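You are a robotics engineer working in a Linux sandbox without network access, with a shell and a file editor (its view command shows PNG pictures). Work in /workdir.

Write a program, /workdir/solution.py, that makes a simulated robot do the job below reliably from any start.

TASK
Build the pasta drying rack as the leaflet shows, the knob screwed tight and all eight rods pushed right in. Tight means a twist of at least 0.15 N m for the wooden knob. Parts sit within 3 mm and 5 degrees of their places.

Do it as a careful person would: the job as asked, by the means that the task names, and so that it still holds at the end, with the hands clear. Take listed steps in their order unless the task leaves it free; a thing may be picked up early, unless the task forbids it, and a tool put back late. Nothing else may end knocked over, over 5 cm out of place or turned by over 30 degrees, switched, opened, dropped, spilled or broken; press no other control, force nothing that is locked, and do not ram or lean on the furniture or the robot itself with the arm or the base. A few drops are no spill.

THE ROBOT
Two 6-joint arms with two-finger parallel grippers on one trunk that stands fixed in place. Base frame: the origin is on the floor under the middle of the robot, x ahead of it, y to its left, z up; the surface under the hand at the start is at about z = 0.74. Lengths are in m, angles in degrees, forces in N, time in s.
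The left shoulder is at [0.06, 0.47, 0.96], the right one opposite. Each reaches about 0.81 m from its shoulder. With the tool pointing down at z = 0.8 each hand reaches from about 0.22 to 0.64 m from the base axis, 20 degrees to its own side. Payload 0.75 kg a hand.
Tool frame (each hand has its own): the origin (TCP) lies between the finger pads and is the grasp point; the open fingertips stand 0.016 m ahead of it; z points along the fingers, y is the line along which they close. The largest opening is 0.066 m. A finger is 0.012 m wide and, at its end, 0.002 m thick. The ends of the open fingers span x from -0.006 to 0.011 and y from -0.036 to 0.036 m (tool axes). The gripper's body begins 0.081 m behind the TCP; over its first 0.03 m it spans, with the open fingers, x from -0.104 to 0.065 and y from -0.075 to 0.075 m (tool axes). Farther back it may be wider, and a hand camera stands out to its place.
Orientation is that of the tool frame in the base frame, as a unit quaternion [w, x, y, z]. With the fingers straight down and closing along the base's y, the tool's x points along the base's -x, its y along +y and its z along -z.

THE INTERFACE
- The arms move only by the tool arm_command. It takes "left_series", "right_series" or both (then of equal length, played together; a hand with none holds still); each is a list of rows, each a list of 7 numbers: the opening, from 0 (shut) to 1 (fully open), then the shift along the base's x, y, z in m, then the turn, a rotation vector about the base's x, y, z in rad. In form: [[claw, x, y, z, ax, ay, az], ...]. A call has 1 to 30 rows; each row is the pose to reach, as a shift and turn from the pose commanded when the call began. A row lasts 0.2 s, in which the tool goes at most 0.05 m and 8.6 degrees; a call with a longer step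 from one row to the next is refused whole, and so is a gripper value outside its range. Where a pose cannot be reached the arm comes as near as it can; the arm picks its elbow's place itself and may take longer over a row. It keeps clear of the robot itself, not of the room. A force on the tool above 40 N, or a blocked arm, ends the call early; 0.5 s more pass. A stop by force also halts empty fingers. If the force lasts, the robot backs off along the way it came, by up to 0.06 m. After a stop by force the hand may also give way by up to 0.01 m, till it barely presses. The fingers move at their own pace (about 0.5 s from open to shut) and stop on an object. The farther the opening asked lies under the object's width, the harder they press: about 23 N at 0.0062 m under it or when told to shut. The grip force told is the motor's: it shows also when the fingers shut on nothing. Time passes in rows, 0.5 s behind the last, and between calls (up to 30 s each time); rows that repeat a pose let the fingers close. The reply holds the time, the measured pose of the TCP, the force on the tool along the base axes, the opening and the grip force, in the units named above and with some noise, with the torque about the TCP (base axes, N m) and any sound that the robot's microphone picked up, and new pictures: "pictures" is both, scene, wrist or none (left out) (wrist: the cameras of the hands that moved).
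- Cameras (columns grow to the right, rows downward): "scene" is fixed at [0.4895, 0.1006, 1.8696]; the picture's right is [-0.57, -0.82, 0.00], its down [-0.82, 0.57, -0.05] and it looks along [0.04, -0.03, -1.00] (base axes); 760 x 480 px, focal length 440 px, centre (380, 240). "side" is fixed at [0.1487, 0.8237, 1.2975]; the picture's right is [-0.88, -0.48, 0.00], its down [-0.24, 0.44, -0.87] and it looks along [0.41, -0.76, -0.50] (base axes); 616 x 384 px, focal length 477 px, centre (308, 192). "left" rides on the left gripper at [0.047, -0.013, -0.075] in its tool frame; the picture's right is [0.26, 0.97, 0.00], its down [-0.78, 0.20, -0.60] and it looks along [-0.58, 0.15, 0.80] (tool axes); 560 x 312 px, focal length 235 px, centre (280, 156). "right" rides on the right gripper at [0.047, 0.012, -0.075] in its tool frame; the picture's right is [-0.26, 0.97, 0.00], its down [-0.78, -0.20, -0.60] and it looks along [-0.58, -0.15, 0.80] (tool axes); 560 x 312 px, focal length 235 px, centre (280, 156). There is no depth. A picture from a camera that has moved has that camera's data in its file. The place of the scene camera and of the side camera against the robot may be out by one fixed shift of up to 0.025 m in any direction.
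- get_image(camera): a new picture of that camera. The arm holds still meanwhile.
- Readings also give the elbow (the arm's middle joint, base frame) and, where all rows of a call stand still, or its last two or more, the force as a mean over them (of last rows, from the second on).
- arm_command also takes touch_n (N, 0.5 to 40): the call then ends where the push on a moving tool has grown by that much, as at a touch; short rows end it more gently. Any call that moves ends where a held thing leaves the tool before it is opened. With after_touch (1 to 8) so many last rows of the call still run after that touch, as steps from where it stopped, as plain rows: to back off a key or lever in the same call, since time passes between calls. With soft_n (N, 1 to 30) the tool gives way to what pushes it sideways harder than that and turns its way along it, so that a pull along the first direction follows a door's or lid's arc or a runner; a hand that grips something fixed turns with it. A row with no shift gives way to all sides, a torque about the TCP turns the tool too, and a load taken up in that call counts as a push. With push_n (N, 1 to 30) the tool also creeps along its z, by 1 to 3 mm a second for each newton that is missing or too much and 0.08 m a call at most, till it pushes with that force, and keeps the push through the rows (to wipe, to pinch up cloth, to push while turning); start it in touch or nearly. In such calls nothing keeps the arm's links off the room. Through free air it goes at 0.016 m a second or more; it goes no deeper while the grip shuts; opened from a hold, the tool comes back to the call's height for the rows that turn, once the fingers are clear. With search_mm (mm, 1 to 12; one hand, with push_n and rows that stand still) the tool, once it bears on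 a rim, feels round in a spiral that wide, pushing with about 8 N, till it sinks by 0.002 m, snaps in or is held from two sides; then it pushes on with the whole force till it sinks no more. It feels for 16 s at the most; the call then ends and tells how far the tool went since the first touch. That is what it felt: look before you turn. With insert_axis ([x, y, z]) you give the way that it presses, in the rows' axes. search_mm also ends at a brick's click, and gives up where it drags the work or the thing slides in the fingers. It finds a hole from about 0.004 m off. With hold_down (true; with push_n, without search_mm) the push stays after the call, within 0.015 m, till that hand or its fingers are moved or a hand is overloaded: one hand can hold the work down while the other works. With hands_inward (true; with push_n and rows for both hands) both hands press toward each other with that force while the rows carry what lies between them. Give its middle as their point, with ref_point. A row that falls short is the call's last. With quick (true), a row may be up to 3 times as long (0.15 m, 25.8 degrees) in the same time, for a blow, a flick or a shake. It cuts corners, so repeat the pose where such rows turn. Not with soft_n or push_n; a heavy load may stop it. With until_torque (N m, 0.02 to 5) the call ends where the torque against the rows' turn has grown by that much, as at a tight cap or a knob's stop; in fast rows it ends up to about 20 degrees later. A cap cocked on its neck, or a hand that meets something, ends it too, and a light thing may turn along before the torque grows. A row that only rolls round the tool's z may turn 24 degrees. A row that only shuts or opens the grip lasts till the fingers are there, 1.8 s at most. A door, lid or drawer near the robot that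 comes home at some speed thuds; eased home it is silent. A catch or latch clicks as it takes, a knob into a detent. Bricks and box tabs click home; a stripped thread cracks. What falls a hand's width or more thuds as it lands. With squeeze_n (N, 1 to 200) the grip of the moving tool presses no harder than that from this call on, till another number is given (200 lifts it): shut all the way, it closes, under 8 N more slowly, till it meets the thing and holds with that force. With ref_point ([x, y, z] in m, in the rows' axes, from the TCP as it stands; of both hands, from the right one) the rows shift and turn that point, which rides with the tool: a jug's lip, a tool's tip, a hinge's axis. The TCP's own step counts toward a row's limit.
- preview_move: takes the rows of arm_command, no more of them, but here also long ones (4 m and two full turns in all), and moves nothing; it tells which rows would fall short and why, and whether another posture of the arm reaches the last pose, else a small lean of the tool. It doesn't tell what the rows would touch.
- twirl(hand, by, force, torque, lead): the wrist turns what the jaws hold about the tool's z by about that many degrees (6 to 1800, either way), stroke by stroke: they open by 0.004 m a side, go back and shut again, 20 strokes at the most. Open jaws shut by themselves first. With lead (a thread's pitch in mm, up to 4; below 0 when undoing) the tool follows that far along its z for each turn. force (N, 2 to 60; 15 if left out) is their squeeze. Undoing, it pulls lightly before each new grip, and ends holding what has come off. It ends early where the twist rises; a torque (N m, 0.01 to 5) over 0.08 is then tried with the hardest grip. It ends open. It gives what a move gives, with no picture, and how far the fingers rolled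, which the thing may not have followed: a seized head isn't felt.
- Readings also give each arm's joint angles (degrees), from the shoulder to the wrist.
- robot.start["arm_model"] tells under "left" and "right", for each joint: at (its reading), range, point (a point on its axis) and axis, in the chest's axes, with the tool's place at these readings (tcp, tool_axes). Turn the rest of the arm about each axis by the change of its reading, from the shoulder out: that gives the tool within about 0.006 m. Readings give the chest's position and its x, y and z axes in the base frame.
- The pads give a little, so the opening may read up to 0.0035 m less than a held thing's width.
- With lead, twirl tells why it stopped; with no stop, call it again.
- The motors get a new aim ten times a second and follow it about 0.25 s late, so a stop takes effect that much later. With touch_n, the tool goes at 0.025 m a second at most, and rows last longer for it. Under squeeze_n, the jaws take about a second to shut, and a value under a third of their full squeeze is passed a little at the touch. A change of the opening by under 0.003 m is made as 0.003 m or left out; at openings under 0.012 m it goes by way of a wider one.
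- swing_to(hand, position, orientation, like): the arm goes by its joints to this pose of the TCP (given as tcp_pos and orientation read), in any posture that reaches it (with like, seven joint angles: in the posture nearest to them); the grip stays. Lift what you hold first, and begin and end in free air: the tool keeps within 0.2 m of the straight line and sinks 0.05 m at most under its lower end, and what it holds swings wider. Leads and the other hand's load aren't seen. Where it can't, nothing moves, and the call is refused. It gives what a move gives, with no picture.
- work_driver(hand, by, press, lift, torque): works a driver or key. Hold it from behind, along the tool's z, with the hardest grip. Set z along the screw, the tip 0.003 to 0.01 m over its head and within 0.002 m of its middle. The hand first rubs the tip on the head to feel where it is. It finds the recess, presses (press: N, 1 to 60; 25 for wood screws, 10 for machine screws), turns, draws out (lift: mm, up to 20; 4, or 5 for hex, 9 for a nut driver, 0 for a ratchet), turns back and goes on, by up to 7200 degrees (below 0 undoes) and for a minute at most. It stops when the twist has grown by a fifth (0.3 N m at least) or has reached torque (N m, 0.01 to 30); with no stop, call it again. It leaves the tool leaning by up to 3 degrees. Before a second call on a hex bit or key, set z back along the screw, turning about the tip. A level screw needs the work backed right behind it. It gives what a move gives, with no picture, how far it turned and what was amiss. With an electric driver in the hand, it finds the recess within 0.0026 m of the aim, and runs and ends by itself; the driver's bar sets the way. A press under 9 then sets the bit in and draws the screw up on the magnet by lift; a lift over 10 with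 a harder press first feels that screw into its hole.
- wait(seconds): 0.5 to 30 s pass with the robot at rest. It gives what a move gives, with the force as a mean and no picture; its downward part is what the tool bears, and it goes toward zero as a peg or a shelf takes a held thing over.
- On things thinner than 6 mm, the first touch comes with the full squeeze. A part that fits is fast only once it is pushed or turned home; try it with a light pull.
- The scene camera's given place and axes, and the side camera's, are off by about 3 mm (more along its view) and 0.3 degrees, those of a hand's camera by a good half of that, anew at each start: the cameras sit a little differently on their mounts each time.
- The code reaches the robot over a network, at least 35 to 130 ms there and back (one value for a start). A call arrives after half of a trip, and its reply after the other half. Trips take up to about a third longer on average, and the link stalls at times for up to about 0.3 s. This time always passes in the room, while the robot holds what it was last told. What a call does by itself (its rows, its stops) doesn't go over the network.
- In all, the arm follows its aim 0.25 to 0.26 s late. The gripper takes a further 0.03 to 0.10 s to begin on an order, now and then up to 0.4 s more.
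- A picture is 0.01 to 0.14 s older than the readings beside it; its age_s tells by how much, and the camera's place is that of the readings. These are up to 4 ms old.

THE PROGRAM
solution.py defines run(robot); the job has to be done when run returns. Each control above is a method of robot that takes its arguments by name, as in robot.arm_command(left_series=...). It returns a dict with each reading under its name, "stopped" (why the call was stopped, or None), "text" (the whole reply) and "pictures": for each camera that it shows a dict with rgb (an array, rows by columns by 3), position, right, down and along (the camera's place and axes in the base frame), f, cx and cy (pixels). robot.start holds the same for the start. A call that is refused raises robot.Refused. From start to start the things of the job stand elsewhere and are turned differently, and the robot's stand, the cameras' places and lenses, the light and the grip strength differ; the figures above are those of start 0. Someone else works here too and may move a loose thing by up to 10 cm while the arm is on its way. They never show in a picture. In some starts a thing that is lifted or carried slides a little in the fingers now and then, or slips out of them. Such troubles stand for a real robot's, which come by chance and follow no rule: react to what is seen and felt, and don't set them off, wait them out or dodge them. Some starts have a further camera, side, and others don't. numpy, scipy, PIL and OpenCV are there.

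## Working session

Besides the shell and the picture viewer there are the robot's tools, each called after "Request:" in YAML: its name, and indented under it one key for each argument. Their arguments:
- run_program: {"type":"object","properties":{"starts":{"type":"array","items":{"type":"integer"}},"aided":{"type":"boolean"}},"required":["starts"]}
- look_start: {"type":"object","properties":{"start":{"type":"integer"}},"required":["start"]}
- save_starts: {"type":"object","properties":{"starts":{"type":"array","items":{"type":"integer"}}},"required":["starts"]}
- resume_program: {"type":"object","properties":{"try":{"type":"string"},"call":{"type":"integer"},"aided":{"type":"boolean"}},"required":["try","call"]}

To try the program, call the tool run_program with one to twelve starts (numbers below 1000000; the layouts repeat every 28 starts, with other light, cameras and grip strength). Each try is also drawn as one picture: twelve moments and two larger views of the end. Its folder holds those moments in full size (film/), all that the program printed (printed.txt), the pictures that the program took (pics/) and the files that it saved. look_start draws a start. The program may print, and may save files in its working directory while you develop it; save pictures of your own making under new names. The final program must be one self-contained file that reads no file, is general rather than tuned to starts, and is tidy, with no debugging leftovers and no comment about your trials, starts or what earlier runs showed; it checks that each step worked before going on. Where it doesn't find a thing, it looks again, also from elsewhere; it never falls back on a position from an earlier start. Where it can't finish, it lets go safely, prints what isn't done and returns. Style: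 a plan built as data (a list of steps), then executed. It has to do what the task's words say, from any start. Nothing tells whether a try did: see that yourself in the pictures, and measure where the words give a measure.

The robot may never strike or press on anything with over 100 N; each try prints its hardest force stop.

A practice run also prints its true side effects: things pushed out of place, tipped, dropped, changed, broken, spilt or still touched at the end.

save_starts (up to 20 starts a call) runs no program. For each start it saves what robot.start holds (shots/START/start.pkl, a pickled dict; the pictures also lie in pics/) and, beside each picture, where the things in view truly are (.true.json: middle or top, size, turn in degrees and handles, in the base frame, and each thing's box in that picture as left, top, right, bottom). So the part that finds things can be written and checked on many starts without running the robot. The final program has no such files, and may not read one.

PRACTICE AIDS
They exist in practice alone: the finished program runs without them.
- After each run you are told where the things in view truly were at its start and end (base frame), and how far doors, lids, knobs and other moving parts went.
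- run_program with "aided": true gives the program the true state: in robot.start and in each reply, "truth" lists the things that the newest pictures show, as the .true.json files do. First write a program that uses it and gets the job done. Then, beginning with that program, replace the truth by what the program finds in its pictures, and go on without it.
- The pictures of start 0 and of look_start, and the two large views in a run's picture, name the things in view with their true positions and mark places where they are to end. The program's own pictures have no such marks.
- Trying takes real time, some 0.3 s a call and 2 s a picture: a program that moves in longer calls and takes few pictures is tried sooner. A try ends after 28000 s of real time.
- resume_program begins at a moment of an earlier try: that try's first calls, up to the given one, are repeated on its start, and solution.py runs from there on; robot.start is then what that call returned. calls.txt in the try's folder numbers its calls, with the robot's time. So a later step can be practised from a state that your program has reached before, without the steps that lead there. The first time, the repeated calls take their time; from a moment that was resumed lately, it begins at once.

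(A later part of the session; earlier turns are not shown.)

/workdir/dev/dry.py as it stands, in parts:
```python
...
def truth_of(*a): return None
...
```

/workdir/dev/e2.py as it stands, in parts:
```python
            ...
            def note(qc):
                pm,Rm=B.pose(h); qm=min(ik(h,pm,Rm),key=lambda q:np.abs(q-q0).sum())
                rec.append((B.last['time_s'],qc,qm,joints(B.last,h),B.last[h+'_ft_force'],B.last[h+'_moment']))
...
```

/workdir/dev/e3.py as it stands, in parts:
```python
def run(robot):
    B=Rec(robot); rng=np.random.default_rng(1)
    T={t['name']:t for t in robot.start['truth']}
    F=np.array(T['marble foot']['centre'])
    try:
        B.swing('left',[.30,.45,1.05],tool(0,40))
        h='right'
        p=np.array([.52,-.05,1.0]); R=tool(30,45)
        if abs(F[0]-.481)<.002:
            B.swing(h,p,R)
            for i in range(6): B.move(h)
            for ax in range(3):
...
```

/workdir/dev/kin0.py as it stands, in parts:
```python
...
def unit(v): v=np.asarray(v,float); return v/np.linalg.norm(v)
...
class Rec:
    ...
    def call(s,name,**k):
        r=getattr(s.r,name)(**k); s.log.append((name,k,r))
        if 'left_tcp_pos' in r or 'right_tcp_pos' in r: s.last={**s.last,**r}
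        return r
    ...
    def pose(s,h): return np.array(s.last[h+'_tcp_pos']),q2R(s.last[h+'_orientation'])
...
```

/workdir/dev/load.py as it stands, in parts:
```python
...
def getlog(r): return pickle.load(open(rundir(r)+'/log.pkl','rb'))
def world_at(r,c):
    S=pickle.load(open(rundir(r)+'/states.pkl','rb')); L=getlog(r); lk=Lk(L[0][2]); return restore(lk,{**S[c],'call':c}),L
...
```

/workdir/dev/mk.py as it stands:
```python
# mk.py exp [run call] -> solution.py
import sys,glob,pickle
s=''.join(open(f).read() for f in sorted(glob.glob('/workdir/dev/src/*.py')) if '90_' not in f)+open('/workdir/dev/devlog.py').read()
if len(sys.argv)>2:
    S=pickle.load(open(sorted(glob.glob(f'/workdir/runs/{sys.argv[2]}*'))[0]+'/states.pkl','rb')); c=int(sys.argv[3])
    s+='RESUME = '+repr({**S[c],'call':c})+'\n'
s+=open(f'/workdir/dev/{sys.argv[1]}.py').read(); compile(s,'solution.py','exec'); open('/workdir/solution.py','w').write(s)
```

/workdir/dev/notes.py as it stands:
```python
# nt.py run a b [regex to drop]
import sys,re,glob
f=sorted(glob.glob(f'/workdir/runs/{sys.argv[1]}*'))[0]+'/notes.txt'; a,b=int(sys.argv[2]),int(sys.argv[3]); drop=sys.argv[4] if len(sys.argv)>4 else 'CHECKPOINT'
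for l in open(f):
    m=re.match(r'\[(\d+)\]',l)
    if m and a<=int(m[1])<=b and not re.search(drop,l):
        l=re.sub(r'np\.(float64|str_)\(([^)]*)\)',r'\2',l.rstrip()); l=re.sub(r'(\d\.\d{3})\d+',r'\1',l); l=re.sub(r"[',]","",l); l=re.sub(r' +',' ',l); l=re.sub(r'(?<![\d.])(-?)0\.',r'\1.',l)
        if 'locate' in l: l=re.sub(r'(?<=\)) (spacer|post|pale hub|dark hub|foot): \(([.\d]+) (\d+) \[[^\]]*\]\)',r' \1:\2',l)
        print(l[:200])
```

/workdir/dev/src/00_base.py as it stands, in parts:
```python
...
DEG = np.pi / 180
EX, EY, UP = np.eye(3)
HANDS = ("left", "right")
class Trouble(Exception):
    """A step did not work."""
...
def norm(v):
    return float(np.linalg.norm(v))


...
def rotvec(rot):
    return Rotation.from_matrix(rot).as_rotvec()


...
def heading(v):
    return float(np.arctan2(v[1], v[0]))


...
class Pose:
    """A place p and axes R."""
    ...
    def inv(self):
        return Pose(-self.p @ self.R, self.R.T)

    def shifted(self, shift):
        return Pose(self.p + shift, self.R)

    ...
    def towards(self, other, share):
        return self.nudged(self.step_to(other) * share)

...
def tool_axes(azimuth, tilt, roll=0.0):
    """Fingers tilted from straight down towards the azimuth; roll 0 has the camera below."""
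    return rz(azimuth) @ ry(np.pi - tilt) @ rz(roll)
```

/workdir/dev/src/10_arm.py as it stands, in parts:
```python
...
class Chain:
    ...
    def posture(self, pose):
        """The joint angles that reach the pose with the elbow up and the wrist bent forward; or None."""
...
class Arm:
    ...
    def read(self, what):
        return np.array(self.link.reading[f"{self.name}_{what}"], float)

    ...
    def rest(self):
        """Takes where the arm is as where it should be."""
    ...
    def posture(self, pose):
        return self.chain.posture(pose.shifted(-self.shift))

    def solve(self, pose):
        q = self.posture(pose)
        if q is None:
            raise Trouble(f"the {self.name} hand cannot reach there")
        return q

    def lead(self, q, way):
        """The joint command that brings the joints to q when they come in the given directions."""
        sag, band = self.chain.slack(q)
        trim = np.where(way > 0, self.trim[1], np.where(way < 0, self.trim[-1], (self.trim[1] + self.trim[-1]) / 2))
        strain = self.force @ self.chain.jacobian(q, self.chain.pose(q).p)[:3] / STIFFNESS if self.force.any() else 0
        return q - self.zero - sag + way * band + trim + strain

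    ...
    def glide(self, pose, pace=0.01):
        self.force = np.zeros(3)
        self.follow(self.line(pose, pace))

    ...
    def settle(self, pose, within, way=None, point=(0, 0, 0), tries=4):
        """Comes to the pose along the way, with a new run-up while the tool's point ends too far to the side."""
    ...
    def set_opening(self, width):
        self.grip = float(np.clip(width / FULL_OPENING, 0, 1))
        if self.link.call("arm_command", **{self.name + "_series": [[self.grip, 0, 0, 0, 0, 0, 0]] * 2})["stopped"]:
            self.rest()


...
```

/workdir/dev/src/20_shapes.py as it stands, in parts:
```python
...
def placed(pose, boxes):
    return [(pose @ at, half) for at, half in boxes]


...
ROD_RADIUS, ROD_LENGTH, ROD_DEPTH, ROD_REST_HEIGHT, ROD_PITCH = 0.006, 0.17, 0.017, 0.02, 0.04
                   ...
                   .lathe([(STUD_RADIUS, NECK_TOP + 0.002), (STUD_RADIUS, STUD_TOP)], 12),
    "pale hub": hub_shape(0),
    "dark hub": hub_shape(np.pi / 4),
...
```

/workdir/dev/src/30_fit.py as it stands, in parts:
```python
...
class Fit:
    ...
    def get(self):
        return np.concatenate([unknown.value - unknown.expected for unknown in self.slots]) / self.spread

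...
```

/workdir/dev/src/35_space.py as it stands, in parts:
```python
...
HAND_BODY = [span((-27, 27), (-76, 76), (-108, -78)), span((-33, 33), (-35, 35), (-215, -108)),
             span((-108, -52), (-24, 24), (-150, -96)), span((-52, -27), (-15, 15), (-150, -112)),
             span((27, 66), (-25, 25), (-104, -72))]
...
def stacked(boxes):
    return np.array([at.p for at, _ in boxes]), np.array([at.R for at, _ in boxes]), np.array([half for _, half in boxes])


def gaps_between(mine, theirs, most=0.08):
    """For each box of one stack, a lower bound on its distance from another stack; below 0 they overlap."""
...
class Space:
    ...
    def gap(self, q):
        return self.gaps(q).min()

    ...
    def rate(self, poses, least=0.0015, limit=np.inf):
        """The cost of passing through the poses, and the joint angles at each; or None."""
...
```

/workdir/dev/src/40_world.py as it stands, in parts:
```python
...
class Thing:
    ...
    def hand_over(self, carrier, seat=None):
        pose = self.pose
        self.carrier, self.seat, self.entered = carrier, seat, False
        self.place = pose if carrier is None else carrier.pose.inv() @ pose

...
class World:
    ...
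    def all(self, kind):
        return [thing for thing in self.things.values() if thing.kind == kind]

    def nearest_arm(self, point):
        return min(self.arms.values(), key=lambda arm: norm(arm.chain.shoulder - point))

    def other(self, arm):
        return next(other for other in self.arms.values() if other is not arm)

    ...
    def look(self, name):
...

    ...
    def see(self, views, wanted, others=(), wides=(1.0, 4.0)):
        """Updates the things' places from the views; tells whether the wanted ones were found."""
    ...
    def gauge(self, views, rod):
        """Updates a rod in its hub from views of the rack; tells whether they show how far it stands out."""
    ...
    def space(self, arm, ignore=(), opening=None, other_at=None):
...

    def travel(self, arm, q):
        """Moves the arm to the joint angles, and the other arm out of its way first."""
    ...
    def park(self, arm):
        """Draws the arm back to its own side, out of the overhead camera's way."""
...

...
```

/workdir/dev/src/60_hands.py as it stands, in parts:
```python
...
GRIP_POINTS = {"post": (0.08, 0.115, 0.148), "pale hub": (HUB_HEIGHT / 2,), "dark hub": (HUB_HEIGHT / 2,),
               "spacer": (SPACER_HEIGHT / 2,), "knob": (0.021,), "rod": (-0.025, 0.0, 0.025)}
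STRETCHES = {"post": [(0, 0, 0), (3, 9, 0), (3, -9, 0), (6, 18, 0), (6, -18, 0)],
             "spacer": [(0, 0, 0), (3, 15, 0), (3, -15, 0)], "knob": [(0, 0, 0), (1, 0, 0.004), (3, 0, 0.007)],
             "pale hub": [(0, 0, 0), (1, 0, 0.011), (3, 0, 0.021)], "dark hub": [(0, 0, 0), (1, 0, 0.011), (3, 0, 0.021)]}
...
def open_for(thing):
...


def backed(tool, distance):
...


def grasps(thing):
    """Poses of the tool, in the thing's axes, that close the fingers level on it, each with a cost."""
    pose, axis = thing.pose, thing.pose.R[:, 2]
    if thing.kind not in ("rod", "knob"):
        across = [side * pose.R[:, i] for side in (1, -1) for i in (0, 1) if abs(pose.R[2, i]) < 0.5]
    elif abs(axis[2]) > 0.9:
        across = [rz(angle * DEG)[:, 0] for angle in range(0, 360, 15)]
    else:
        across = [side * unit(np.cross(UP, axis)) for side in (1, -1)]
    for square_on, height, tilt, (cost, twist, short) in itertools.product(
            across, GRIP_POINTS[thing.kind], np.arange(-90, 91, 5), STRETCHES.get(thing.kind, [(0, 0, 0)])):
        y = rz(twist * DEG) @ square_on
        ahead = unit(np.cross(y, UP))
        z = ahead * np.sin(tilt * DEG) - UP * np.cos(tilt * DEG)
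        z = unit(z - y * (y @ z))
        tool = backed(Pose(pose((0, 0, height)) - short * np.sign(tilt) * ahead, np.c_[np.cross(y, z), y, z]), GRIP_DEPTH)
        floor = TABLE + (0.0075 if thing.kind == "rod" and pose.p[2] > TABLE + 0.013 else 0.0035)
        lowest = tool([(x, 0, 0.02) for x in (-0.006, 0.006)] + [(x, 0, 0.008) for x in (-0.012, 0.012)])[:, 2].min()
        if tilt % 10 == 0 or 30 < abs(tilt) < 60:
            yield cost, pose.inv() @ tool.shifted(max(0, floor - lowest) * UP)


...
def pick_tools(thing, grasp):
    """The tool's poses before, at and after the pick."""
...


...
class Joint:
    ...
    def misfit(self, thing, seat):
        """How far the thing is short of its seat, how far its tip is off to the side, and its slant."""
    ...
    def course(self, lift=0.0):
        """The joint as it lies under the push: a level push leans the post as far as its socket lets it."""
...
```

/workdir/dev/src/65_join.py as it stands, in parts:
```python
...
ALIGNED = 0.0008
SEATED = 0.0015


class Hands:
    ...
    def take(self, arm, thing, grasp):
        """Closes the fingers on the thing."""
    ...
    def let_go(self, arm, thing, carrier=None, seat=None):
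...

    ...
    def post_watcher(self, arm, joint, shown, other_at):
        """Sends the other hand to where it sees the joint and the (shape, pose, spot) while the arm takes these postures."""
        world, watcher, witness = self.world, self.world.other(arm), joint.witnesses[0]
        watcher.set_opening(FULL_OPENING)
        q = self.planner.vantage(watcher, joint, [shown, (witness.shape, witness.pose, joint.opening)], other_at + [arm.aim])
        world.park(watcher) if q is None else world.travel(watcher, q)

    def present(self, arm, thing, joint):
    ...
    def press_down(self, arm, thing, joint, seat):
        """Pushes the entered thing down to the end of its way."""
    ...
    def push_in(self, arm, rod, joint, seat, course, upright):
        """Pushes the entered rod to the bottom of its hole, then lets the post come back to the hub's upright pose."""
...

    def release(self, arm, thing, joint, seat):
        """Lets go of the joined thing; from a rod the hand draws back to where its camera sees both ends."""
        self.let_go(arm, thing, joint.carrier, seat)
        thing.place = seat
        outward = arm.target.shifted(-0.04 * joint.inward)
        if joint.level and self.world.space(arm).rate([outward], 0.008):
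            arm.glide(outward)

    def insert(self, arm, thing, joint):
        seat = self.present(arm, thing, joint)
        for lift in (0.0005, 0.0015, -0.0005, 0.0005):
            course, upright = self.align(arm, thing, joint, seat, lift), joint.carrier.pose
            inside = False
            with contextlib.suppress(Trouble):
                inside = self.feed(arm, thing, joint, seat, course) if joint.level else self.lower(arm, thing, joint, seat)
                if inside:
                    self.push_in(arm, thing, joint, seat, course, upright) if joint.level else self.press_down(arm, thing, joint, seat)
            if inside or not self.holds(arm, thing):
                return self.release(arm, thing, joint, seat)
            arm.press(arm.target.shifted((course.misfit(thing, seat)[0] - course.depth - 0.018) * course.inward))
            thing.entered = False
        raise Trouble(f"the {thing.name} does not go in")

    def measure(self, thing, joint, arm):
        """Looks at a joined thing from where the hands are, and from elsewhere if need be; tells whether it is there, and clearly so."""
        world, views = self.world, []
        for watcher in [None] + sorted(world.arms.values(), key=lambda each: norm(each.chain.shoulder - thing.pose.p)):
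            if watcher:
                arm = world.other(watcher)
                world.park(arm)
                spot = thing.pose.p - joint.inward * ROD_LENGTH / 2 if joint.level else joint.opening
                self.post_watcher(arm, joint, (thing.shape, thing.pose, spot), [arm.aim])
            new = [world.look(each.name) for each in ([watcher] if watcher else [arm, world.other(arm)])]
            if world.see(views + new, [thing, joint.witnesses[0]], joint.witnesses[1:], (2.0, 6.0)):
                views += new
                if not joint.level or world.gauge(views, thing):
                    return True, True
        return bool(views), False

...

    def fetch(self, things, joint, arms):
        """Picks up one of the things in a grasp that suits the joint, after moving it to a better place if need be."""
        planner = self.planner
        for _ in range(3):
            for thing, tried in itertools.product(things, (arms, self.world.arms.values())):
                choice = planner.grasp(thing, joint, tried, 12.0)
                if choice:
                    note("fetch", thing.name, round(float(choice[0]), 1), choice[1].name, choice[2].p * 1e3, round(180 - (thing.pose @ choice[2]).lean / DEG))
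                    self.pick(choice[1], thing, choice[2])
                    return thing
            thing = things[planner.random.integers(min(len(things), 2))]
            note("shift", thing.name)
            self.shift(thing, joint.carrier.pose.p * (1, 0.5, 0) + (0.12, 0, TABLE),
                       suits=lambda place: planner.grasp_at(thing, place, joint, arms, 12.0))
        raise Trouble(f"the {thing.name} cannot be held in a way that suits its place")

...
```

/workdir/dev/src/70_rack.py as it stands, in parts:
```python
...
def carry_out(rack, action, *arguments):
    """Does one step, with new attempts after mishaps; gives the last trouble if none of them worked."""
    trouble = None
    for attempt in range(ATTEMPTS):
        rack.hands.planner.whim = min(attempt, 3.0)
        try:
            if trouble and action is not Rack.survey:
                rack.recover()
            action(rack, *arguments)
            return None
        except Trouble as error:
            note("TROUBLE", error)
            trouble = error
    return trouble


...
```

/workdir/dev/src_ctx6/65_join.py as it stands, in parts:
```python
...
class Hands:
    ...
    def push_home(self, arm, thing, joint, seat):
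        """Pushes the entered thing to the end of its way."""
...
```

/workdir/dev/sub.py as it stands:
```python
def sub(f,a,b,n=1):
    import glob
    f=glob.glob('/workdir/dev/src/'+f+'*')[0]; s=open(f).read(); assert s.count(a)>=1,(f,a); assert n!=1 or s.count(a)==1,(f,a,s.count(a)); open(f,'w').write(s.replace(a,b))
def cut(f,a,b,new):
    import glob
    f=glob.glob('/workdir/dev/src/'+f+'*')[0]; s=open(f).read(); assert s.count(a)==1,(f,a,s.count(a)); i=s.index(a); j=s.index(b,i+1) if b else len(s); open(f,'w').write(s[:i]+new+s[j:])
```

```bash
cd /workdir; cat dev/dry.py; cat dev/t17.py
```

```text
# dry.py a b : whole plan with an ideal robot and perfect perception
exec(open('/workdir/dev/load.py').read())
import types
VERB=len(sys.argv)>3
N=[]
def note(*a):
    N.append(a)
    if VERB and a[0] not in('settle','misfit','enter','pushed','turn','closed','shortfall','dragged','inspect'): print('   ',*a)
def keep_fit(*a): pass
def checkpoint(*a): pass
def servo_log(*a): pass
def truth_of(*a): return None
Chain.slack=lambda s,q:(np.zeros(6),np.zeros(6))
STIFFNESS=np.full(6,1e9)
class Fake:
    class Refused(Exception): pass
    def __init__(s,st):
        s.start=dict(st); s.r=dict(st); s.t=0; s.calls=0; s.pics=0; s.turned=0
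        s.ch={h:Chain(st,h) for h in HANDS}; s.q={h:np.array(st[h+'_joint angles'])[MOVING_JOINTS]*DEG for h in HANDS}; s.g={h:1. for h in HANDS}
    def reply(s,dt):
        s.t+=dt+.6; s.calls+=1; r={'stopped':None,'time_s':s.t}
        for h in HANDS:
            r[h+'_joint angles']=np.insert(s.q[h]/DEG,2,0); r[h+'_tcp_pos']=s.ch[h].pose(s.q[h]).p
            r[h+'_moment']=[0,0,.3 if s.turned>7*2*np.pi else 0]
        return r
    def arm_command(s,**k):
        h=[h for h in HANDS if h+'_series' in k][0]; rows=np.array(k[h+'_series']); P=s.ch[h].pose(s.q[h]); q0=s.q[h]
        for row in rows:
            q=s.ch[h].posture(Pose(P.p+row[1:4],turn(row[4:])@P.R))
            if q is None or np.abs(q-s.q[h]).max()>1: print('BAD ROW',h,s.q[h]/DEG,q); q=s.q[h] if q is None else q
            s.q[h]=q
        if s.g[h]==0 and np.abs(q0-s.q[h])[:5].max()<.01 and s.W.things['knob'].carrier is s.W.things['post']: s.turned+=abs(q0[5]-s.q[h][5])
        r=s.reply(.2*len(rows))
        if rows[-1,0]!=s.g[h]:
            s.g[h]=rows[-1,0]; r[h+'_opening']=s.g[h]*.066
            if s.g[h]==0:
                p=s.ch[h].pose(s.q[h])((0,0,.008)); t=min((t for t in s.W.things.values() if t.kind in WIDTHS),key=lambda t:min(norm(t.pose((0,0,z))-p) for z in GRIP_POINTS[t.kind]))
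                r[h+'_opening']=WIDTHS[t.kind]-.001 if min(norm(t.pose((0,0,z))-p) for z in GRIP_POINTS[t.kind])<.025 else 0
        return r
    def swing_to(s,hand,position,orientation,like):
        s.q[hand]=np.array(like)[MOVING_JOINTS]*DEG; return s.reply(1.5)
def shoot(s,n): s.link.robot.pics+=1; return types.SimpleNamespace(name=n)
_V={}; _view=World.view
def fview(s,shot):
    if shot.name not in HANDS: return shot
    if shot.name not in _V:
        v=View(s.link.robot.start['pictures'][shot.name],s.mounts[shot.name]); v.mask_fingers(Pose(),FULL_OPENING); v.name=shot.name; _V[shot.name]=v
    return _V[shot.name]
World.shoot=shoot; World.view=fview; World.gauge=lambda s,v,r:len(v)>2 or len(N)%3>0
Joint.beyond=lambda s,c:0.
def locate(s,views,things,wide=1):
    return types.SimpleNamespace(sightings=[],match={t.name:1 for t in things},seen={t.name:99 for t in things},places={t:t.seat if t.name=='knob' and t.seat and not t.arm else t.place for t in things})
World.locate=locate; Lookout.review=lambda s:None
def dry(k):
    st=pickle.load(open(f'/workdir/shots/{k}/start.pkl','rb')); F=Fake(st); W=World(Link(F)); F.W=W
    TT={}
    for f in glob.glob(f'/workdir/shots/{k}/pics/*.true.json'):
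        for t in json.load(open(f))['things']: TT[t['name'],tuple(t['centre'])]=t
    T=truth_things([t for t in TT.values() if t['name']!='leaflet'])
    def survey(s):
        W.things={n:Thing(n,P) for n,P in T.items() if n in SHAPES or n[:3] in('rod','res')}
        v=View(st['pictures']['scene'],W.overhead); W.things['leaflet']=Thing('leaflet',Search(v,'leaflet').best()[1])
        for a in W.arms.values(): a.rest(); W.park(a)
    Lookout.survey=survey; N.clear(); t0=time.process_time()
    if len(T)<17: print(k,'only',sorted(T)); return
    try: build(Rack(W),PLAN)
    except Exception: print(traceback.format_exc()[-900:])
    print(k,'cpu',round(time.process_time()-t0),'sim',round(F.t),'calls',F.calls,'pics',F.pics,'foot',W.things['foot'].pose.p[:2],[a[3] for a in N if a[0]=='drag'],[a[1] for a in N if a[0]=='shift'],'fetch',[a[1:3] for a in N if a[0]=='fetch' and a[2]>3],'vant',[a[2] for a in N if a[0]=='vantage' and a[2]>7],set(str(a[1]) for a in N if a[0]=='TROUBLE'),flush=True)
if __name__=='__main__':
  for k in (range(int(sys.argv[1]),int(sys.argv[2])) if ',' not in sys.argv[1] else eval(sys.argv[1])): dry(k)
exec(open('/workdir/dev/load.py').read())
L=getlog('029_start4')
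for a,b in((37,52),(116,124),(151,160),(261,272),(454,463)):
    print([(i,L[i][0][:3],round(L[i][2]['time_s']-L[a][2]['time_s'],1),[(int(t['centre'][0]*1e3),int(t['centre'][1]*1e3)) for t in L[i][2].get('truth',[]) if t['name']=='dark hub' and L[i][0]=='get_image']) for i in range(a,b)])
for i,h in((61,'left'),(285,'left')):
    for h in HANDS:
        w,x,y,z=L[i][2][h+'_orientation']; print(i,h,L[i][2][h+'_opening'],Rotation.from_quat([x,y,z,w]).as_matrix()[:,2])
```

```bash
cd /workdir; cat > dev/t18.py <<'EOF'
exec(open('/workdir/dev/load.py').read())
L=getlog('029_start4')
for i in (61,285):
    r={}
    for n,k,x in L[:i+1]: r.update(x)
    for h in HANDS:
        w,x,y,z=r[h+'_orientation']; print(i,h,r[h+'_opening'],Rotation.from_quat([x,y,z,w]).as_matrix()[:,2])
W,L=world_at('029_start4',467)
for n,k,x in L[:123]: W.link.reading.update(x)
for rod in W.all('rod'):
    if rod.seat is None: continue
    P=rod.carrier.pose@rod.seat; out=unit((P.p-rod.carrier.pose.p)*(1,1,0)); end=P.p+out*.085
    arm=W.nearest_arm(end); print(rod.name,end,out,arm.name)
    for roll in (0,90,-90,180):
      for tilt in (90,80,70):
        R=tool_axes(heading(-out),tilt*DEG,roll*DEG); T=Pose(end+R[:,2]*.081,R)
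        for b in (0,.09):
            q=arm.posture(backed(T,b)); print(roll,tilt,b,None if q is None else (q/DEG).round(), q is not None and W.space(arm,[rod],.03,[]).gap(q).round(3),end=' | ')
        print()
EOF
python3 dev/t18.py; python3 dev/notes.py 029_start4 40 75 'locate|settle' | cut -c1-200
```

```text
61 left 0.0106 [-0.2  -0.98 -0.01]
61 right 0.066 [ 0.79 -0.25 -0.56]
285 left 0.0076 [ 0.56 -0.82 -0.14]
285 right 0.0657 [ 0.18  0.12 -0.98]
rod 4 [0.36 0.1  0.94] [0.17 0.99 0.  ] left
0 90 0 [  39.   34.  107.  114.   72. -145.] 0.04 | 0 90 0.09 [  26.   30.  116.  104.   81. -147.] 0.06 | 
0 80 0 [  39.   31.  107.  106.   63. -139.] 0.051 | 0 80 0.09 [  27.   24.  116.   97.   71. -140.] 0.063 | 
0 70 0 [  40.   29.  107.   96.   55. -132.] 0.056 | 0 70 0.09 [  28.   20.  114.   88.   63. -130.] 0.066 | 
90 90 0 [ 39.  34. 107. 114.  72. 125.] 0.04 | 90 90 0.09 [ 26.  30. 116. 104.  81. 123.] 0.06 | 
90 80 0 [ 39.  31. 107. 106.  63. 131.] 0.04 | 90 80 0.09 [ 27.  24. 116.  97.  71. 130.] 0.063 | 
90 70 0 [ 40.  29. 107.  96.  55. 138.] 0.052 | 90 70 0.09 [ 28.  20. 114.  88.  63. 140.] 0.066 | 
-90 90 0 [ 39.  34. 107. 114.  72. -55.] 0.04 | -90 90 0.09 [ 26.  30. 116. 104.  81. -57.] 0.06 | 
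-90 80 0 [ 39.  31. 107. 106.  63. -49.] 0.04 | -90 80 0.09 [ 27.  24. 116.  97.  71. -50.] 0.063 | 
-90 70 0 [ 40.  29. 107.  96.  55. -42.] 0.052 | -90 70 0.09 [ 28.  20. 114.  88.  63. -40.] 0.066 | 
180 90 0 [ 39.  34. 107. 114.  72.  35.] 0.04 | 180 90 0.09 [ 26.  30. 116. 104.  81.  33.] 0.06 | 
180 80 0 [ 39.  31. 107. 106.  63.  41.] 0.051 | 180 80 0.09 [ 27.  24. 116.  97.  71.  40.] 0.063 | 
180 70 0 [ 40.  29. 107.  96.  55.  48.] 0.056 | 180 70 0.09 [ 28.  20. 114.  88.  63.  50.] 0.066 | 
rod 8 [ 0.3  -0.26  0.94] [-0.17 -0.99  0.  ] right
0 90 0 [  24.   17.  146.  123.   81. -166.] 0.04 | 0 90 0.09 [   2.   14.  153.  101.   88. -168.] 0.055 | 
0 80 0 [  24.   12.  146.  119.   69. -161.] 0.051 | 0 80 0.09 [   2.    4.  153.   97.   76. -157.] 0.069 | 
0 70 0 [  26.    7.  145.  113.   57. -153.] 0.056 | 0 70 0.09 [   5.   -5.  152.   91.   65. -144.] 0.076 | 
90 90 0 [ 24.  17. 146. 123.  81. -76.] 0.04 | 90 90 0.09 [  2.  14. 153. 101.  88. -78.] 0.053 | 
90 80 0 [ 24.  12. 146. 119.  69. -71.] 0.04 | 90 80 0.09 [  2.   4. 153.  97.  76. -67.] 0.061 | 
90 70 0 [ 26.   7. 145. 113.  57. -63.] 0.052 | 90 70 0.09 [  5.  -5. 152.  91.  65. -54.] 0.07 | 
-90 90 0 [ 24.  17. 146. 123.  81. 104.] 0.04 | -90 90 0.09 [  2.  14. 153. 101.  88. 102.] 0.053 | 
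-90 80 0 [ 24.  12. 146. 119.  69. 109.] 0.04 | -90 80 0.09 [  2.   4. 153.  97.  76. 113.] 0.061 | 
-90 70 0 [ 26.   7. 145. 113.  57. 117.] 0.052 | -90 70 0.09 [  5.  -5. 152.  91.  65. 126.] 0.07 | 
180 90 0 [ 24.  17. 146. 123.  81.  14.] 0.04 | 180 90 0.09 [  2.  14. 153. 101.  88.  12.] 0.049 | 
180 80 0 [ 24.  12. 146. 119.  69.  19.] 0.051 | 180 80 0.09 [  2.   4. 153.  97.  76.  23.] 0.046 | 
180 70 0 [ 26.   7. 145. 113.  57.  27.] 0.056 | 180 70 0.09 [  5.  -5. 152.  91.  65.  36.] 0.058 | 
[43] gauge rod 4 .82 .2 103.1
[43] shortfall rod 4 [5.18 .31 2.7 ] True ([.336 .027 .938] 170.0 93) ([.32 -.069 .942] 81.0 1)
[45] vantage right 3.6
[61] closed rod 4 10.6 33.7 [-2.31 .59 18.36] ([.341 .005 .945] 171.0 89)
[64] pushed [6.29 .55 1.95] 6.1 ([.34 .005 .947] 171.0 87) ([.323 -.087 .881] 172.0 4)
[67] pushed [6.69 .5 1.57] 8.5 ([.337 .003 .951] 172.0 85) ([.321 -.089 .881] 172.0 4)
[70] pushed [6.56 .85 3.14] 7.8 ([.338 .004 .946] 172.0 88) ([.322 -.088 .881] 172.0 4)
[73] pushed [6.47 .63 2.5 ] 7.7 ([.339 .004 .948] 172.0 87) ([.323 -.088 .881] 172.0 4)
```

View /workdir/runs/029_start4/film.png

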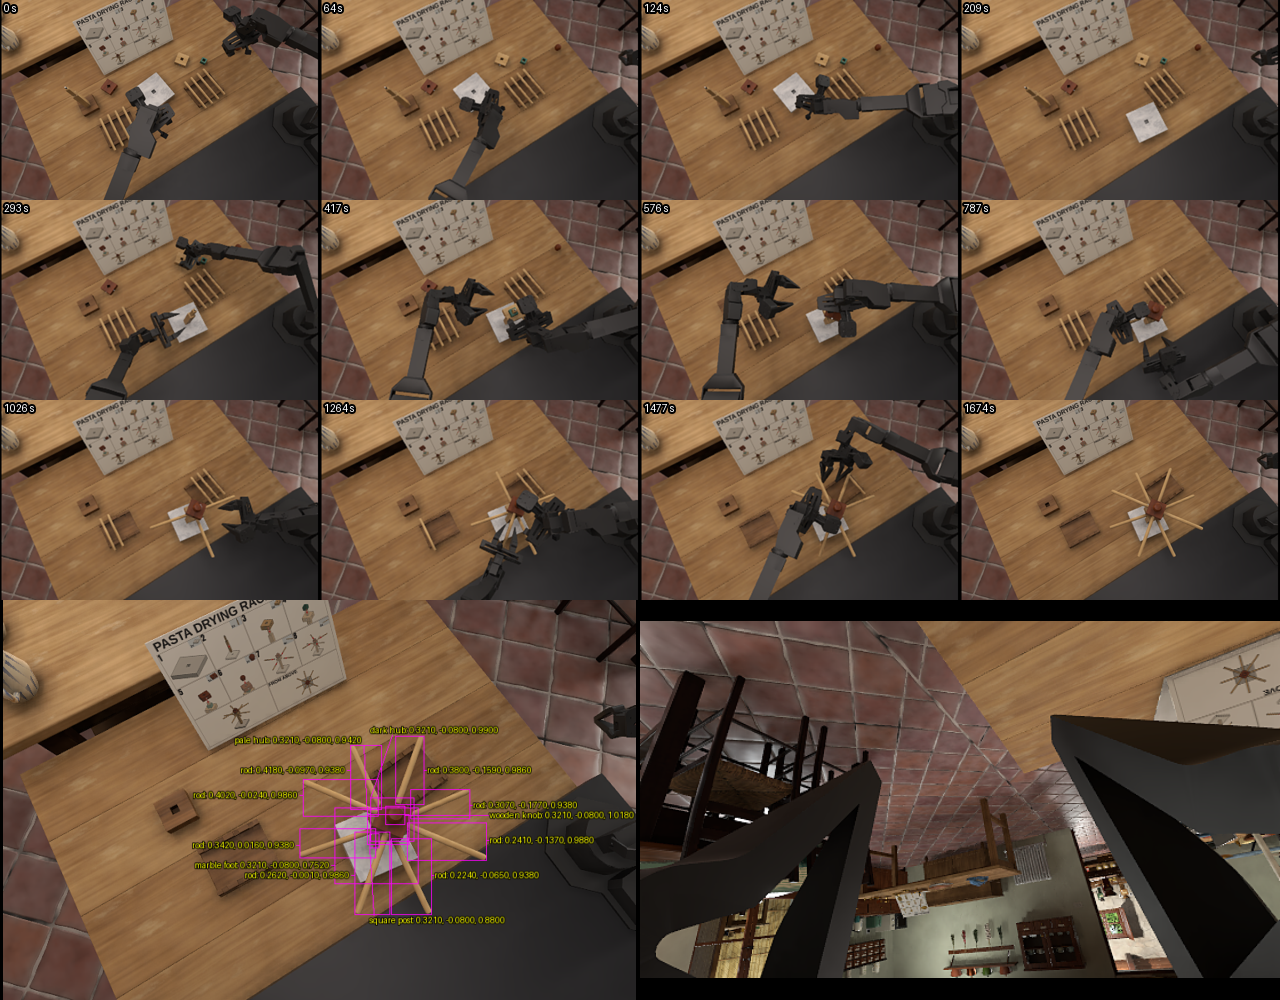

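```bash
cd /workdir; cat > dev/e19.py <<'EOF'
def experiment(W):
    rods = {W.nearest_arm(r.pose.p + (r.pose.p - r.carrier.pose.p)).name: r for r in W.all('rod') if r.seat is not None}
    hub = W.things['pale hub']
    def tool(rod, P):
        z = P.R[:, 2] * np.sign(P.R[:, 2] @ (hub.pose.p - P.p))
        return Pose(P.p - z * (0.085 - 0.081), tool_axes(heading(z), np.arccos(-z[2]), np.pi))
    def report(tag):
        r = W.link.call('get_image', camera='scene')
        T = r['truth']; R = [t for t in T if t['name'] == 'rod' and t['centre'][2] > .85]
        note(tag, 'F', W.link.reading['left_ft_force'], W.link.reading['right_ft_force'], 'tcp gap', round(norm(W.arms['left'].pose.p - W.arms['right'].pose.p) * 1e3, 1),
             [(t['centre'], t['tilt']) for t in R], len(R) == 2 and round(norm(np.subtract(R[0]['centre'], R[1]['centre'])) * 1e3, 1), [(t['centre'], t['tilt']) for t in T if t['name'] in ('pale hub', 'marble foot')])
    for arm in W.arms.values():
        W.park(arm)
    report('before')
    for h, arm in W.arms.items():
        rod = rods[h]; arm.set_opening(0.035)
        W.travel(arm, arm.solve(backed(tool(rod, rod.pose), 0.09).shifted(0.0 * UP))) if W.space(arm).gap(arm.solve(backed(tool(rod, rod.pose), 0.09))) > 0.002 else note('no room')
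        W.see([W.look(h)], [rod, hub])
        arm.settle(backed(tool(rod, rod.pose), 0.006), 0.0015, tries=2)
    for h, arm in W.arms.items():
        arm.set_opening(0)
        rods[h].hand_over(arm, rods[h].seat)
    goal = {h: backed(tool(rods[h], hub.pose @ rods[h].seat), 0.006) for h in HANDS}
    def both(force, n=6):
        series = {}
        for h, arm in W.arms.items():
            P = backed(goal[h], -0.005 * (force > 24))
            arm.force = force * goal[h].R[:, 2]; arm.aim = arm.solve(P)
            cmd = arm.chain.pose(arm.lead(arm.aim, np.zeros(6)))
            rows = [arm.command.towards(cmd, min(1, (i + 1) / n)) for i in range(n + 3)]
            series[h + '_series'] = np.array([[arm.grip, *(p.p - arm.command.p), *rotvec(p.R @ arm.command.R.T)] for p in rows]).tolist()
            arm.command = cmd
        r = W.link.call('arm_command', **series)
        note('text', [l for l in r['text'].split('\n') if not l.startswith(('left_', 'right_', 'chest', 'time', 'truth'))][:4].__repr__()[:300])
        return r['stopped']
    for force in (0, 6, 12, 18, 24, 28, 32, 36, 40, 44, 48, 52, 58, 64):
        stop = both(force); report(force)
        if force in (24, 40): W.look('left'); W.look('right')
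        if stop:
            break
    if stop:
        for arm in W.arms.values(): arm.rest()
    else:
        both(30); both(10); both(0)
    report('relaxed')
    for arm in W.arms.values(): arm.set_opening(0.03)
    report('open')
    for arm in W.arms.values():
        arm.rest(); arm.glide(backed(arm.target, 0.09))
    report('free')
    for arm in W.arms.values(): W.look(arm.name)
EOF
python3 dev/mk.py e19 029_start4 467; tail -3 runs/029_start4/calls.txt | cut -c1-100
```

```text
853 1666.3 s arm_command
854 1666.3 s get_image
855 1673.5 s arm_command
```

Request:
resume_program:
  try: "029_start4"
  call: 467
  aided: true

```text
start 4: the program ran to its end; ended at 1036 s after 48 calls; force stops 1, the hardest at 40 N; side effects: none; picture: runs/030_start4/film.png
truly, at the start (base frame, m): marble foot middle [0.531, -0.014, 0.752], turned 7.0 degrees; square post middle [0.638, 0.296, 0.886], turned -91.0 degrees; pale hub middle [0.608, -0.231, 0.753], turned 36.0 degrees; green spacer middle [0.545, -0.327, 0.751], turned -60.0 degrees; dark hub middle [0.671, 0.164, 0.753], turned -64.0 degrees; rod middle [0.463, 0.279, 0.76], turned -92.0 degrees; rod middle [0.462, 0.239, 0.76], turned -92.0 degrees; rod middle [0.46, 0.199, 0.76], turned -92.0 degrees; rod middle [0.458, 0.16, 0.76], turned -92.0 degrees; rod middle [0.411, -0.182, 0.76], turned -85.0 degrees; rod middle [0.415, -0.222, 0.76], turned -85.0 degrees; rod middle [0.418, -0.262, 0.76], turned -85.0 degrees; rod middle [0.421, -0.302, 0.76], turned -85.0 degrees; wooden knob middle [0.515, -0.528, 0.755], turned -64.0 degrees; rod rest middle [0.416, -0.242, 0.749], turned -85.0 degrees; rod rest middle [0.461, 0.219, 0.749], turned -92.0 degrees
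truly, at the end (base frame, m): marble foot middle [0.321, -0.08, 0.752], turned -8.0 degrees; square post middle [0.321, -0.079, 0.88], turned 172.0 degrees; pale hub middle [0.321, -0.079, 0.942], turned 80.0 degrees; green spacer middle [0.321, -0.08, 0.966], turned 170.0 degrees; dark hub middle [0.321, -0.079, 0.99], turned -55.0 degrees; rod middle [0.463, 0.279, 0.76], turned -92.0 degrees; rod middle [0.462, 0.239, 0.76], turned -92.0 degrees; rod middle [0.46, 0.199, 0.76], turned -92.0 degrees; rod middle [0.339, 0.017, 0.938], turned 169.0 degrees; rod middle [0.305, -0.177, 0.938], turned -10.0 degrees; rod middle [0.415, -0.222, 0.76], turned -85.0 degrees; rod middle [0.418, -0.262, 0.76], turned -85.0 degrees; rod middle [0.421, -0.302, 0.76], turned -85.0 degrees; wooden knob middle [0.321, -0.079, 1.018], turned -112.0 degrees; rod rest middle [0.416, -0.242, 0.749], turned -85.0 degrees; rod rest middle [0.461, 0.219, 0.749], turned -93.0 degrees
```

```bash
cd /workdir; python3 dev/notes.py 030_start4 0 100 'locate|settle' | cut -c1-330
```

```text
[4] before F [1.3 .8 .0] [.7 1.2 .1] tcp gap 1033.1 [([.341 .017 .938] 93) ([.304 -.176 .94] 92)] 196.5 [([.321 -.08 .752] 0) ([.321 -.08 .942] 0)]
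[18] text ["left joints allow a turn about the tools z of: [210.0 -140.0]" "right joints allow a turn about the tools z of: [160.0 -180.0]"]
[19] 0 F [8.2 -1.5 -5.7] [2.8 -1.0 -5.6] tcp gap 217.6 [([.341 .014 .941] 91) ([.305 -.179 .94] 91)] 196.3 [([.321 -.08 .752] 0) ([.324 -.082 .942] 1)]
[20] text ["left joints allow a turn about the tools z of: [210.0 -140.0]" "right joints allow a turn about the tools z of: [160.0 -180.0]"]
[21] 6 F [8.6 3.5 -6.0] [1.2 -5.9 -5.8] tcp gap 217.5 [([.34 .014 .942] 91) ([.305 -.179 .941] 91)] 196.2 [([.321 -.08 .752] 0) ([.323 -.083 .942] 1)]
[22] text ["left joints allow a turn about the tools z of: [210.0 -140.0]" "right joints allow a turn about the tools z of: [160.0 -180.0]"]
[23] 12 F [6.4 12.9 -4.7] [-3.2 -12.4 -4.9] tcp gap 217.3 [([.34 .014 .942] 90) ([.304 -.179 .941] 91)] 196.3 [([.321 -.08 .752] 0) ([.322 -.083 .942] 1)]
[24] text ["left joints allow a turn about the tools z of: [210.0 -140.0]" "right joints allow a turn about the tools z of: [160.0 -180.0]"]
[25] 18 F [8.8 16.2 -3.3] [-1.0 -18.2 -2.8] tcp gap 216.9 [([.34 .014 .943] 90) ([.305 -.179 .941] 91)] 196.2 [([.321 -.08 .752] 0) ([.323 -.083 .942] 1)]
[26] text ["left joints allow a turn about the tools z of: [210.0 -140.0]" "right joints allow a turn about the tools z of: [160.0 -180.0]"]
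[27] 24 F [8.6 21.3 -5.5] [-4.5 -21.9 -4.0] tcp gap 215.4 [([.338 .015 .942] 90) ([.304 -.178 .941] 91)] 196.0 [([.321 -.08 .752] 0) ([.321 -.082 .942] 1)]
[30] text ["left joints allow a turn about the tools z of: [210.0 -140.0]" "right joints allow a turn about the tools z of: [160.0 -180.0]"]
[31] 28 F [5.1 34.3 -4.4] [-8.9 -33.0 -.2] tcp gap 213.4 [([.34 .016 .941] 91) ([.306 -.177 .941] 90)] 196.0 [([.321 -.08 .752] 0) ([.324 -.081 .942] 1)]
[32] text ["left joints allow a turn about the tools z of: [210.0 -140.0]" "right joints allow a turn about the tools z of: [160.0 -180.0]"]
[33] 32 F [6.6 37.9 -4.0] [-9.5 -35.7 -.1] tcp gap 213.2 [([.342 .016 .942] 91) ([.307 -.177 .941] 90)] 196.2 [([.321 -.08 .752] 0) ([.325 -.08 .942] 1)]
[34] STOP arm_command stopped in row 3 (left hand): the force on the tool passed its limit at 40 N (the readings are from after the stop); the commanded pose is now the measured one
[34] text ["left joints allow a turn about the tools z of: [210.0 -140.0]" "right joints allow a turn about the tools z of: [160.0 -180.0]" stops so far: 1 the hardest at 40 N stopped in row 3 (left h
[35] 36 F [-2.3 1.0 1.1] [-2.2 -1.0 2.6] tcp gap 213.1 [([.342 .016 .942] 91) ([.307 -.177 .942] 90)] 196.1 [([.321 -.08 .752] 0) ([.325 -.08 .942] 1)]
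[38] relaxed F [2.1 -1.2 -.9] [-1.2 -1.1 -1.9] tcp gap 213.1 [([.342 .016 .941] 91) ([.307 -.176 .942] 91)] 195.2 [([.321 -.08 .752] 0) ([.325 -.08 .942] 1)]
[41] open F [1.1 -1.3 -.4] [-1.7 .0 -2.4] tcp gap 213.1 [([.34 .017 .941] 90) ([.305 -.176 .941] 90)] 196.1 [([.321 -.08 .752] 0) ([.321 -.079 .942] 0)]
[46] free F [2.5 .4 -2.0] [1.6 1.0 -3.5] tcp gap 393.1 [([.339 .017 .938] 93) ([.305 -.177 .938] 93)] 197.0 [([.321 -.08 .752] 0) ([.321 -.079 .942] 0)]
[48] real 151 cpu 7 sim 1035.2
```

```bash
cd /workdir
cat > /tmp/ed.py <<'EOF'
exec(open('/workdir/dev/sub.py').read())
sub('60_','''    for square_on, height, tilt, (cost, twist, short) in itertools.product(
            across, GRIP_POINTS[thing.kind], np.arange(-90, 91, 5), STRETCHES.get(thing.kind, [(0, 0, 0)])):
''','''    tilts = [tilt for tilt in range(-90, 91, 5) if tilt % 10 == 0 or 30 < abs(tilt) < 60]
    palm = stacked(HAND_BODY)
    for square_on, height, tilt, (cost, twist, short) in itertools.product(
            across, GRIP_POINTS[thing.kind], tilts, STRETCHES.get(thing.kind, [(0, 0, 0)])):
''')
sub('60_','''        if tilt % 10 == 0 or 30 < abs(tilt) < 60:
            yield cost, pose.inv() @ tool.shifted(max(0, floor - lowest) * UP)
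''','''        grasp = pose.inv() @ tool.shifted(max(0, floor - lowest) * UP)
        if thing.kind not in ("rod", "post") or gaps_between(palm, stacked(placed(grasp.inv(), thing.shape.bulk))).min() > 0.008:
            yield cost, grasp
''')
cut('65_','    def release(self','    def insert(','''    def release(self, arm, thing, joint, seat):
        self.let_go(arm, thing, joint.carrier, seat)
        thing.place = seat

''')
cut('65_','    def measure(self','    def fetch(','''    def measure(self, thing, joint, arm, allowed):
        """Tells whether a joined thing is there and whether it is home; looks again from elsewhere when in doubt."""
        world, views, clear = self.world, [], False
        for watcher in [None] + sorted(world.arms.values(), key=lambda each: norm(each.chain.shoulder - thing.pose.p)):
            if watcher:
                arm = world.other(watcher)
                world.park(arm)
                spot = thing.pose.p - joint.inward * ROD_LENGTH / 2 if joint.level else joint.opening
                self.post_watcher(arm, joint, (thing.shape, thing.pose, spot), [arm.aim])
            new = [world.look(each.name) for each in ([watcher] if watcher else [arm, world.other(arm)])]
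            if world.see(new + views, [thing, joint.witnesses[0]], joint.witnesses[1:], (2.0, 6.0)):
                views = new + views
                clear = not joint.level or world.gauge(new, thing) or world.gauge(views, thing)
                note("shortfall", thing.name, np.array(joint.misfit(thing, thing.seat)) * (1e3, 1e3, 1 / DEG), clear, truth_of(self.world, thing.name), truth_of(self.world, joint.carrier.name))
                if clear and (watcher or joint.misfit(thing, thing.seat)[0] < allowed):
                    break
        return bool(views), clear, joint.misfit(thing, thing.seat)[0] < allowed

    def reseat(self, thing, joint):
        """Takes hold of a joined thing again and pushes it home."""
        seat, arms, joint = thing.seat, self.world.arms.values(), copy.copy(joint)
        joint.seats = [seat]
        choice = self.planner.grasp(thing, joint, arms, 8.0) or self.planner.grasp(thing, None, arms)
        if not choice:
            raise Trouble(f"the {thing.name} cannot be reached to push it home")
        _, arm, grasp = choice
        chain = self.world.space(arm, [thing], open_for(thing), other_at=[]).rate(pick_tools(thing, grasp))[1]
        self.post_watcher(arm, joint, (thing.shape, thing.pose, joint.opening), chain[::-1])
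        self.take(arm, thing, grasp)
        try:
            self.push_home(arm, thing, joint, seat, joint.course(), joint.carrier.pose)
        finally:
            self.release(arm, thing, joint, seat)
        return arm

    def confirm(self, thing, joint, arm):
        """Makes sure that the joined thing is there and home; tells whether it had to be pushed again."""
        for pushes in range(3):
            there, clear, home = self.measure(thing, joint, arm, SHORTFALLS.get(thing.kind, SEATED) + 0.0004 * pushes)
            if not there:
                thing.hand_over(None)
                thing.missing = True
                raise Trouble(f"the {thing.name} is not in its place")
            if home and (clear or pushes):
                return pushes > 0
            arm = self.reseat(thing, joint)
        raise Trouble(f"the {thing.name} does not go right home")

''')
sub('65_','''SEATED = 0.0015
''','''SEATED = 0.0015
SHORTFALLS = {"rod": 0.002, "knob": 0.004}
''')
sub('65_','''                    self.push_in(arm, thing, joint, seat, course, upright) if joint.level else self.press_down(arm, thing, joint, seat)
''','''                    self.push_home(arm, thing, joint, seat, course, upright)
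''')
sub('65_','''    def release(self''','''    def push_home(self, arm, thing, joint, seat, course, upright):
        if joint.level:
            self.push_in(arm, thing, joint, seat, course, upright)
        else:
            self.press_down(arm, thing, joint, seat)

    def release(self''')
sub('65_','''        world.park(watcher) if q is None else world.travel(watcher, q)
''','''        if q is None:
            world.park(watcher)
        else:
            world.travel(watcher, q)
''')
sub('70_','''        except Trouble as error:
            note("TROUBLE", error)
''','''        except Exception as error:
            note("TROUBLE", error, "" if isinstance(error, Trouble) else traceback.format_exc())
''')
sub('70_','''            with contextlib.suppress(Trouble):
                for thing''','''            with contextlib.suppress(Exception):
                for thing''')
EOF
python3 /tmp/ed.py; OMP_NUM_THREADS=1 python3 dev/dry.py 2,13 0 | cut -c1-400 & OMP_NUM_THREADS=1 python3 dev/dry.py 0,10 0 | cut -c1-400; wait
```

```text
The rack is built.
0 cpu 27 sim 980 calls 389 pics 230 foot [0.32 0.07] [[]] ['pale hub'] fetch [('knob', 3.2)] vant [] set()
The rack is built.
10 cpu 27 sim 940 calls 377 pics 230 foot [0.3  0.06] [[]] [] fetch [] vant [] set()
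The rack is built.
2 cpu 28 sim 900 calls 358 pics 228 foot [0.38 0.1 ] [] [] fetch [('knob', 5.8), ('rod 6', 3.7)] vant [9.1, 7.9] set()
The rack is built.
13 cpu 30 sim 969 calls 385 pics 230 foot [0.32 0.11] [[]] ['pale hub'] fetch [('knob', 6.5), ('rod 5', 3.1)] vant [9.3] set()
```

```bash
cd /workdir; python3 dev/mk.py full; df -h /workdir | tail -1; du -sh runs
```

```text
/dev/vda        252G  2.2G   80G   3% /
314M	runs
```

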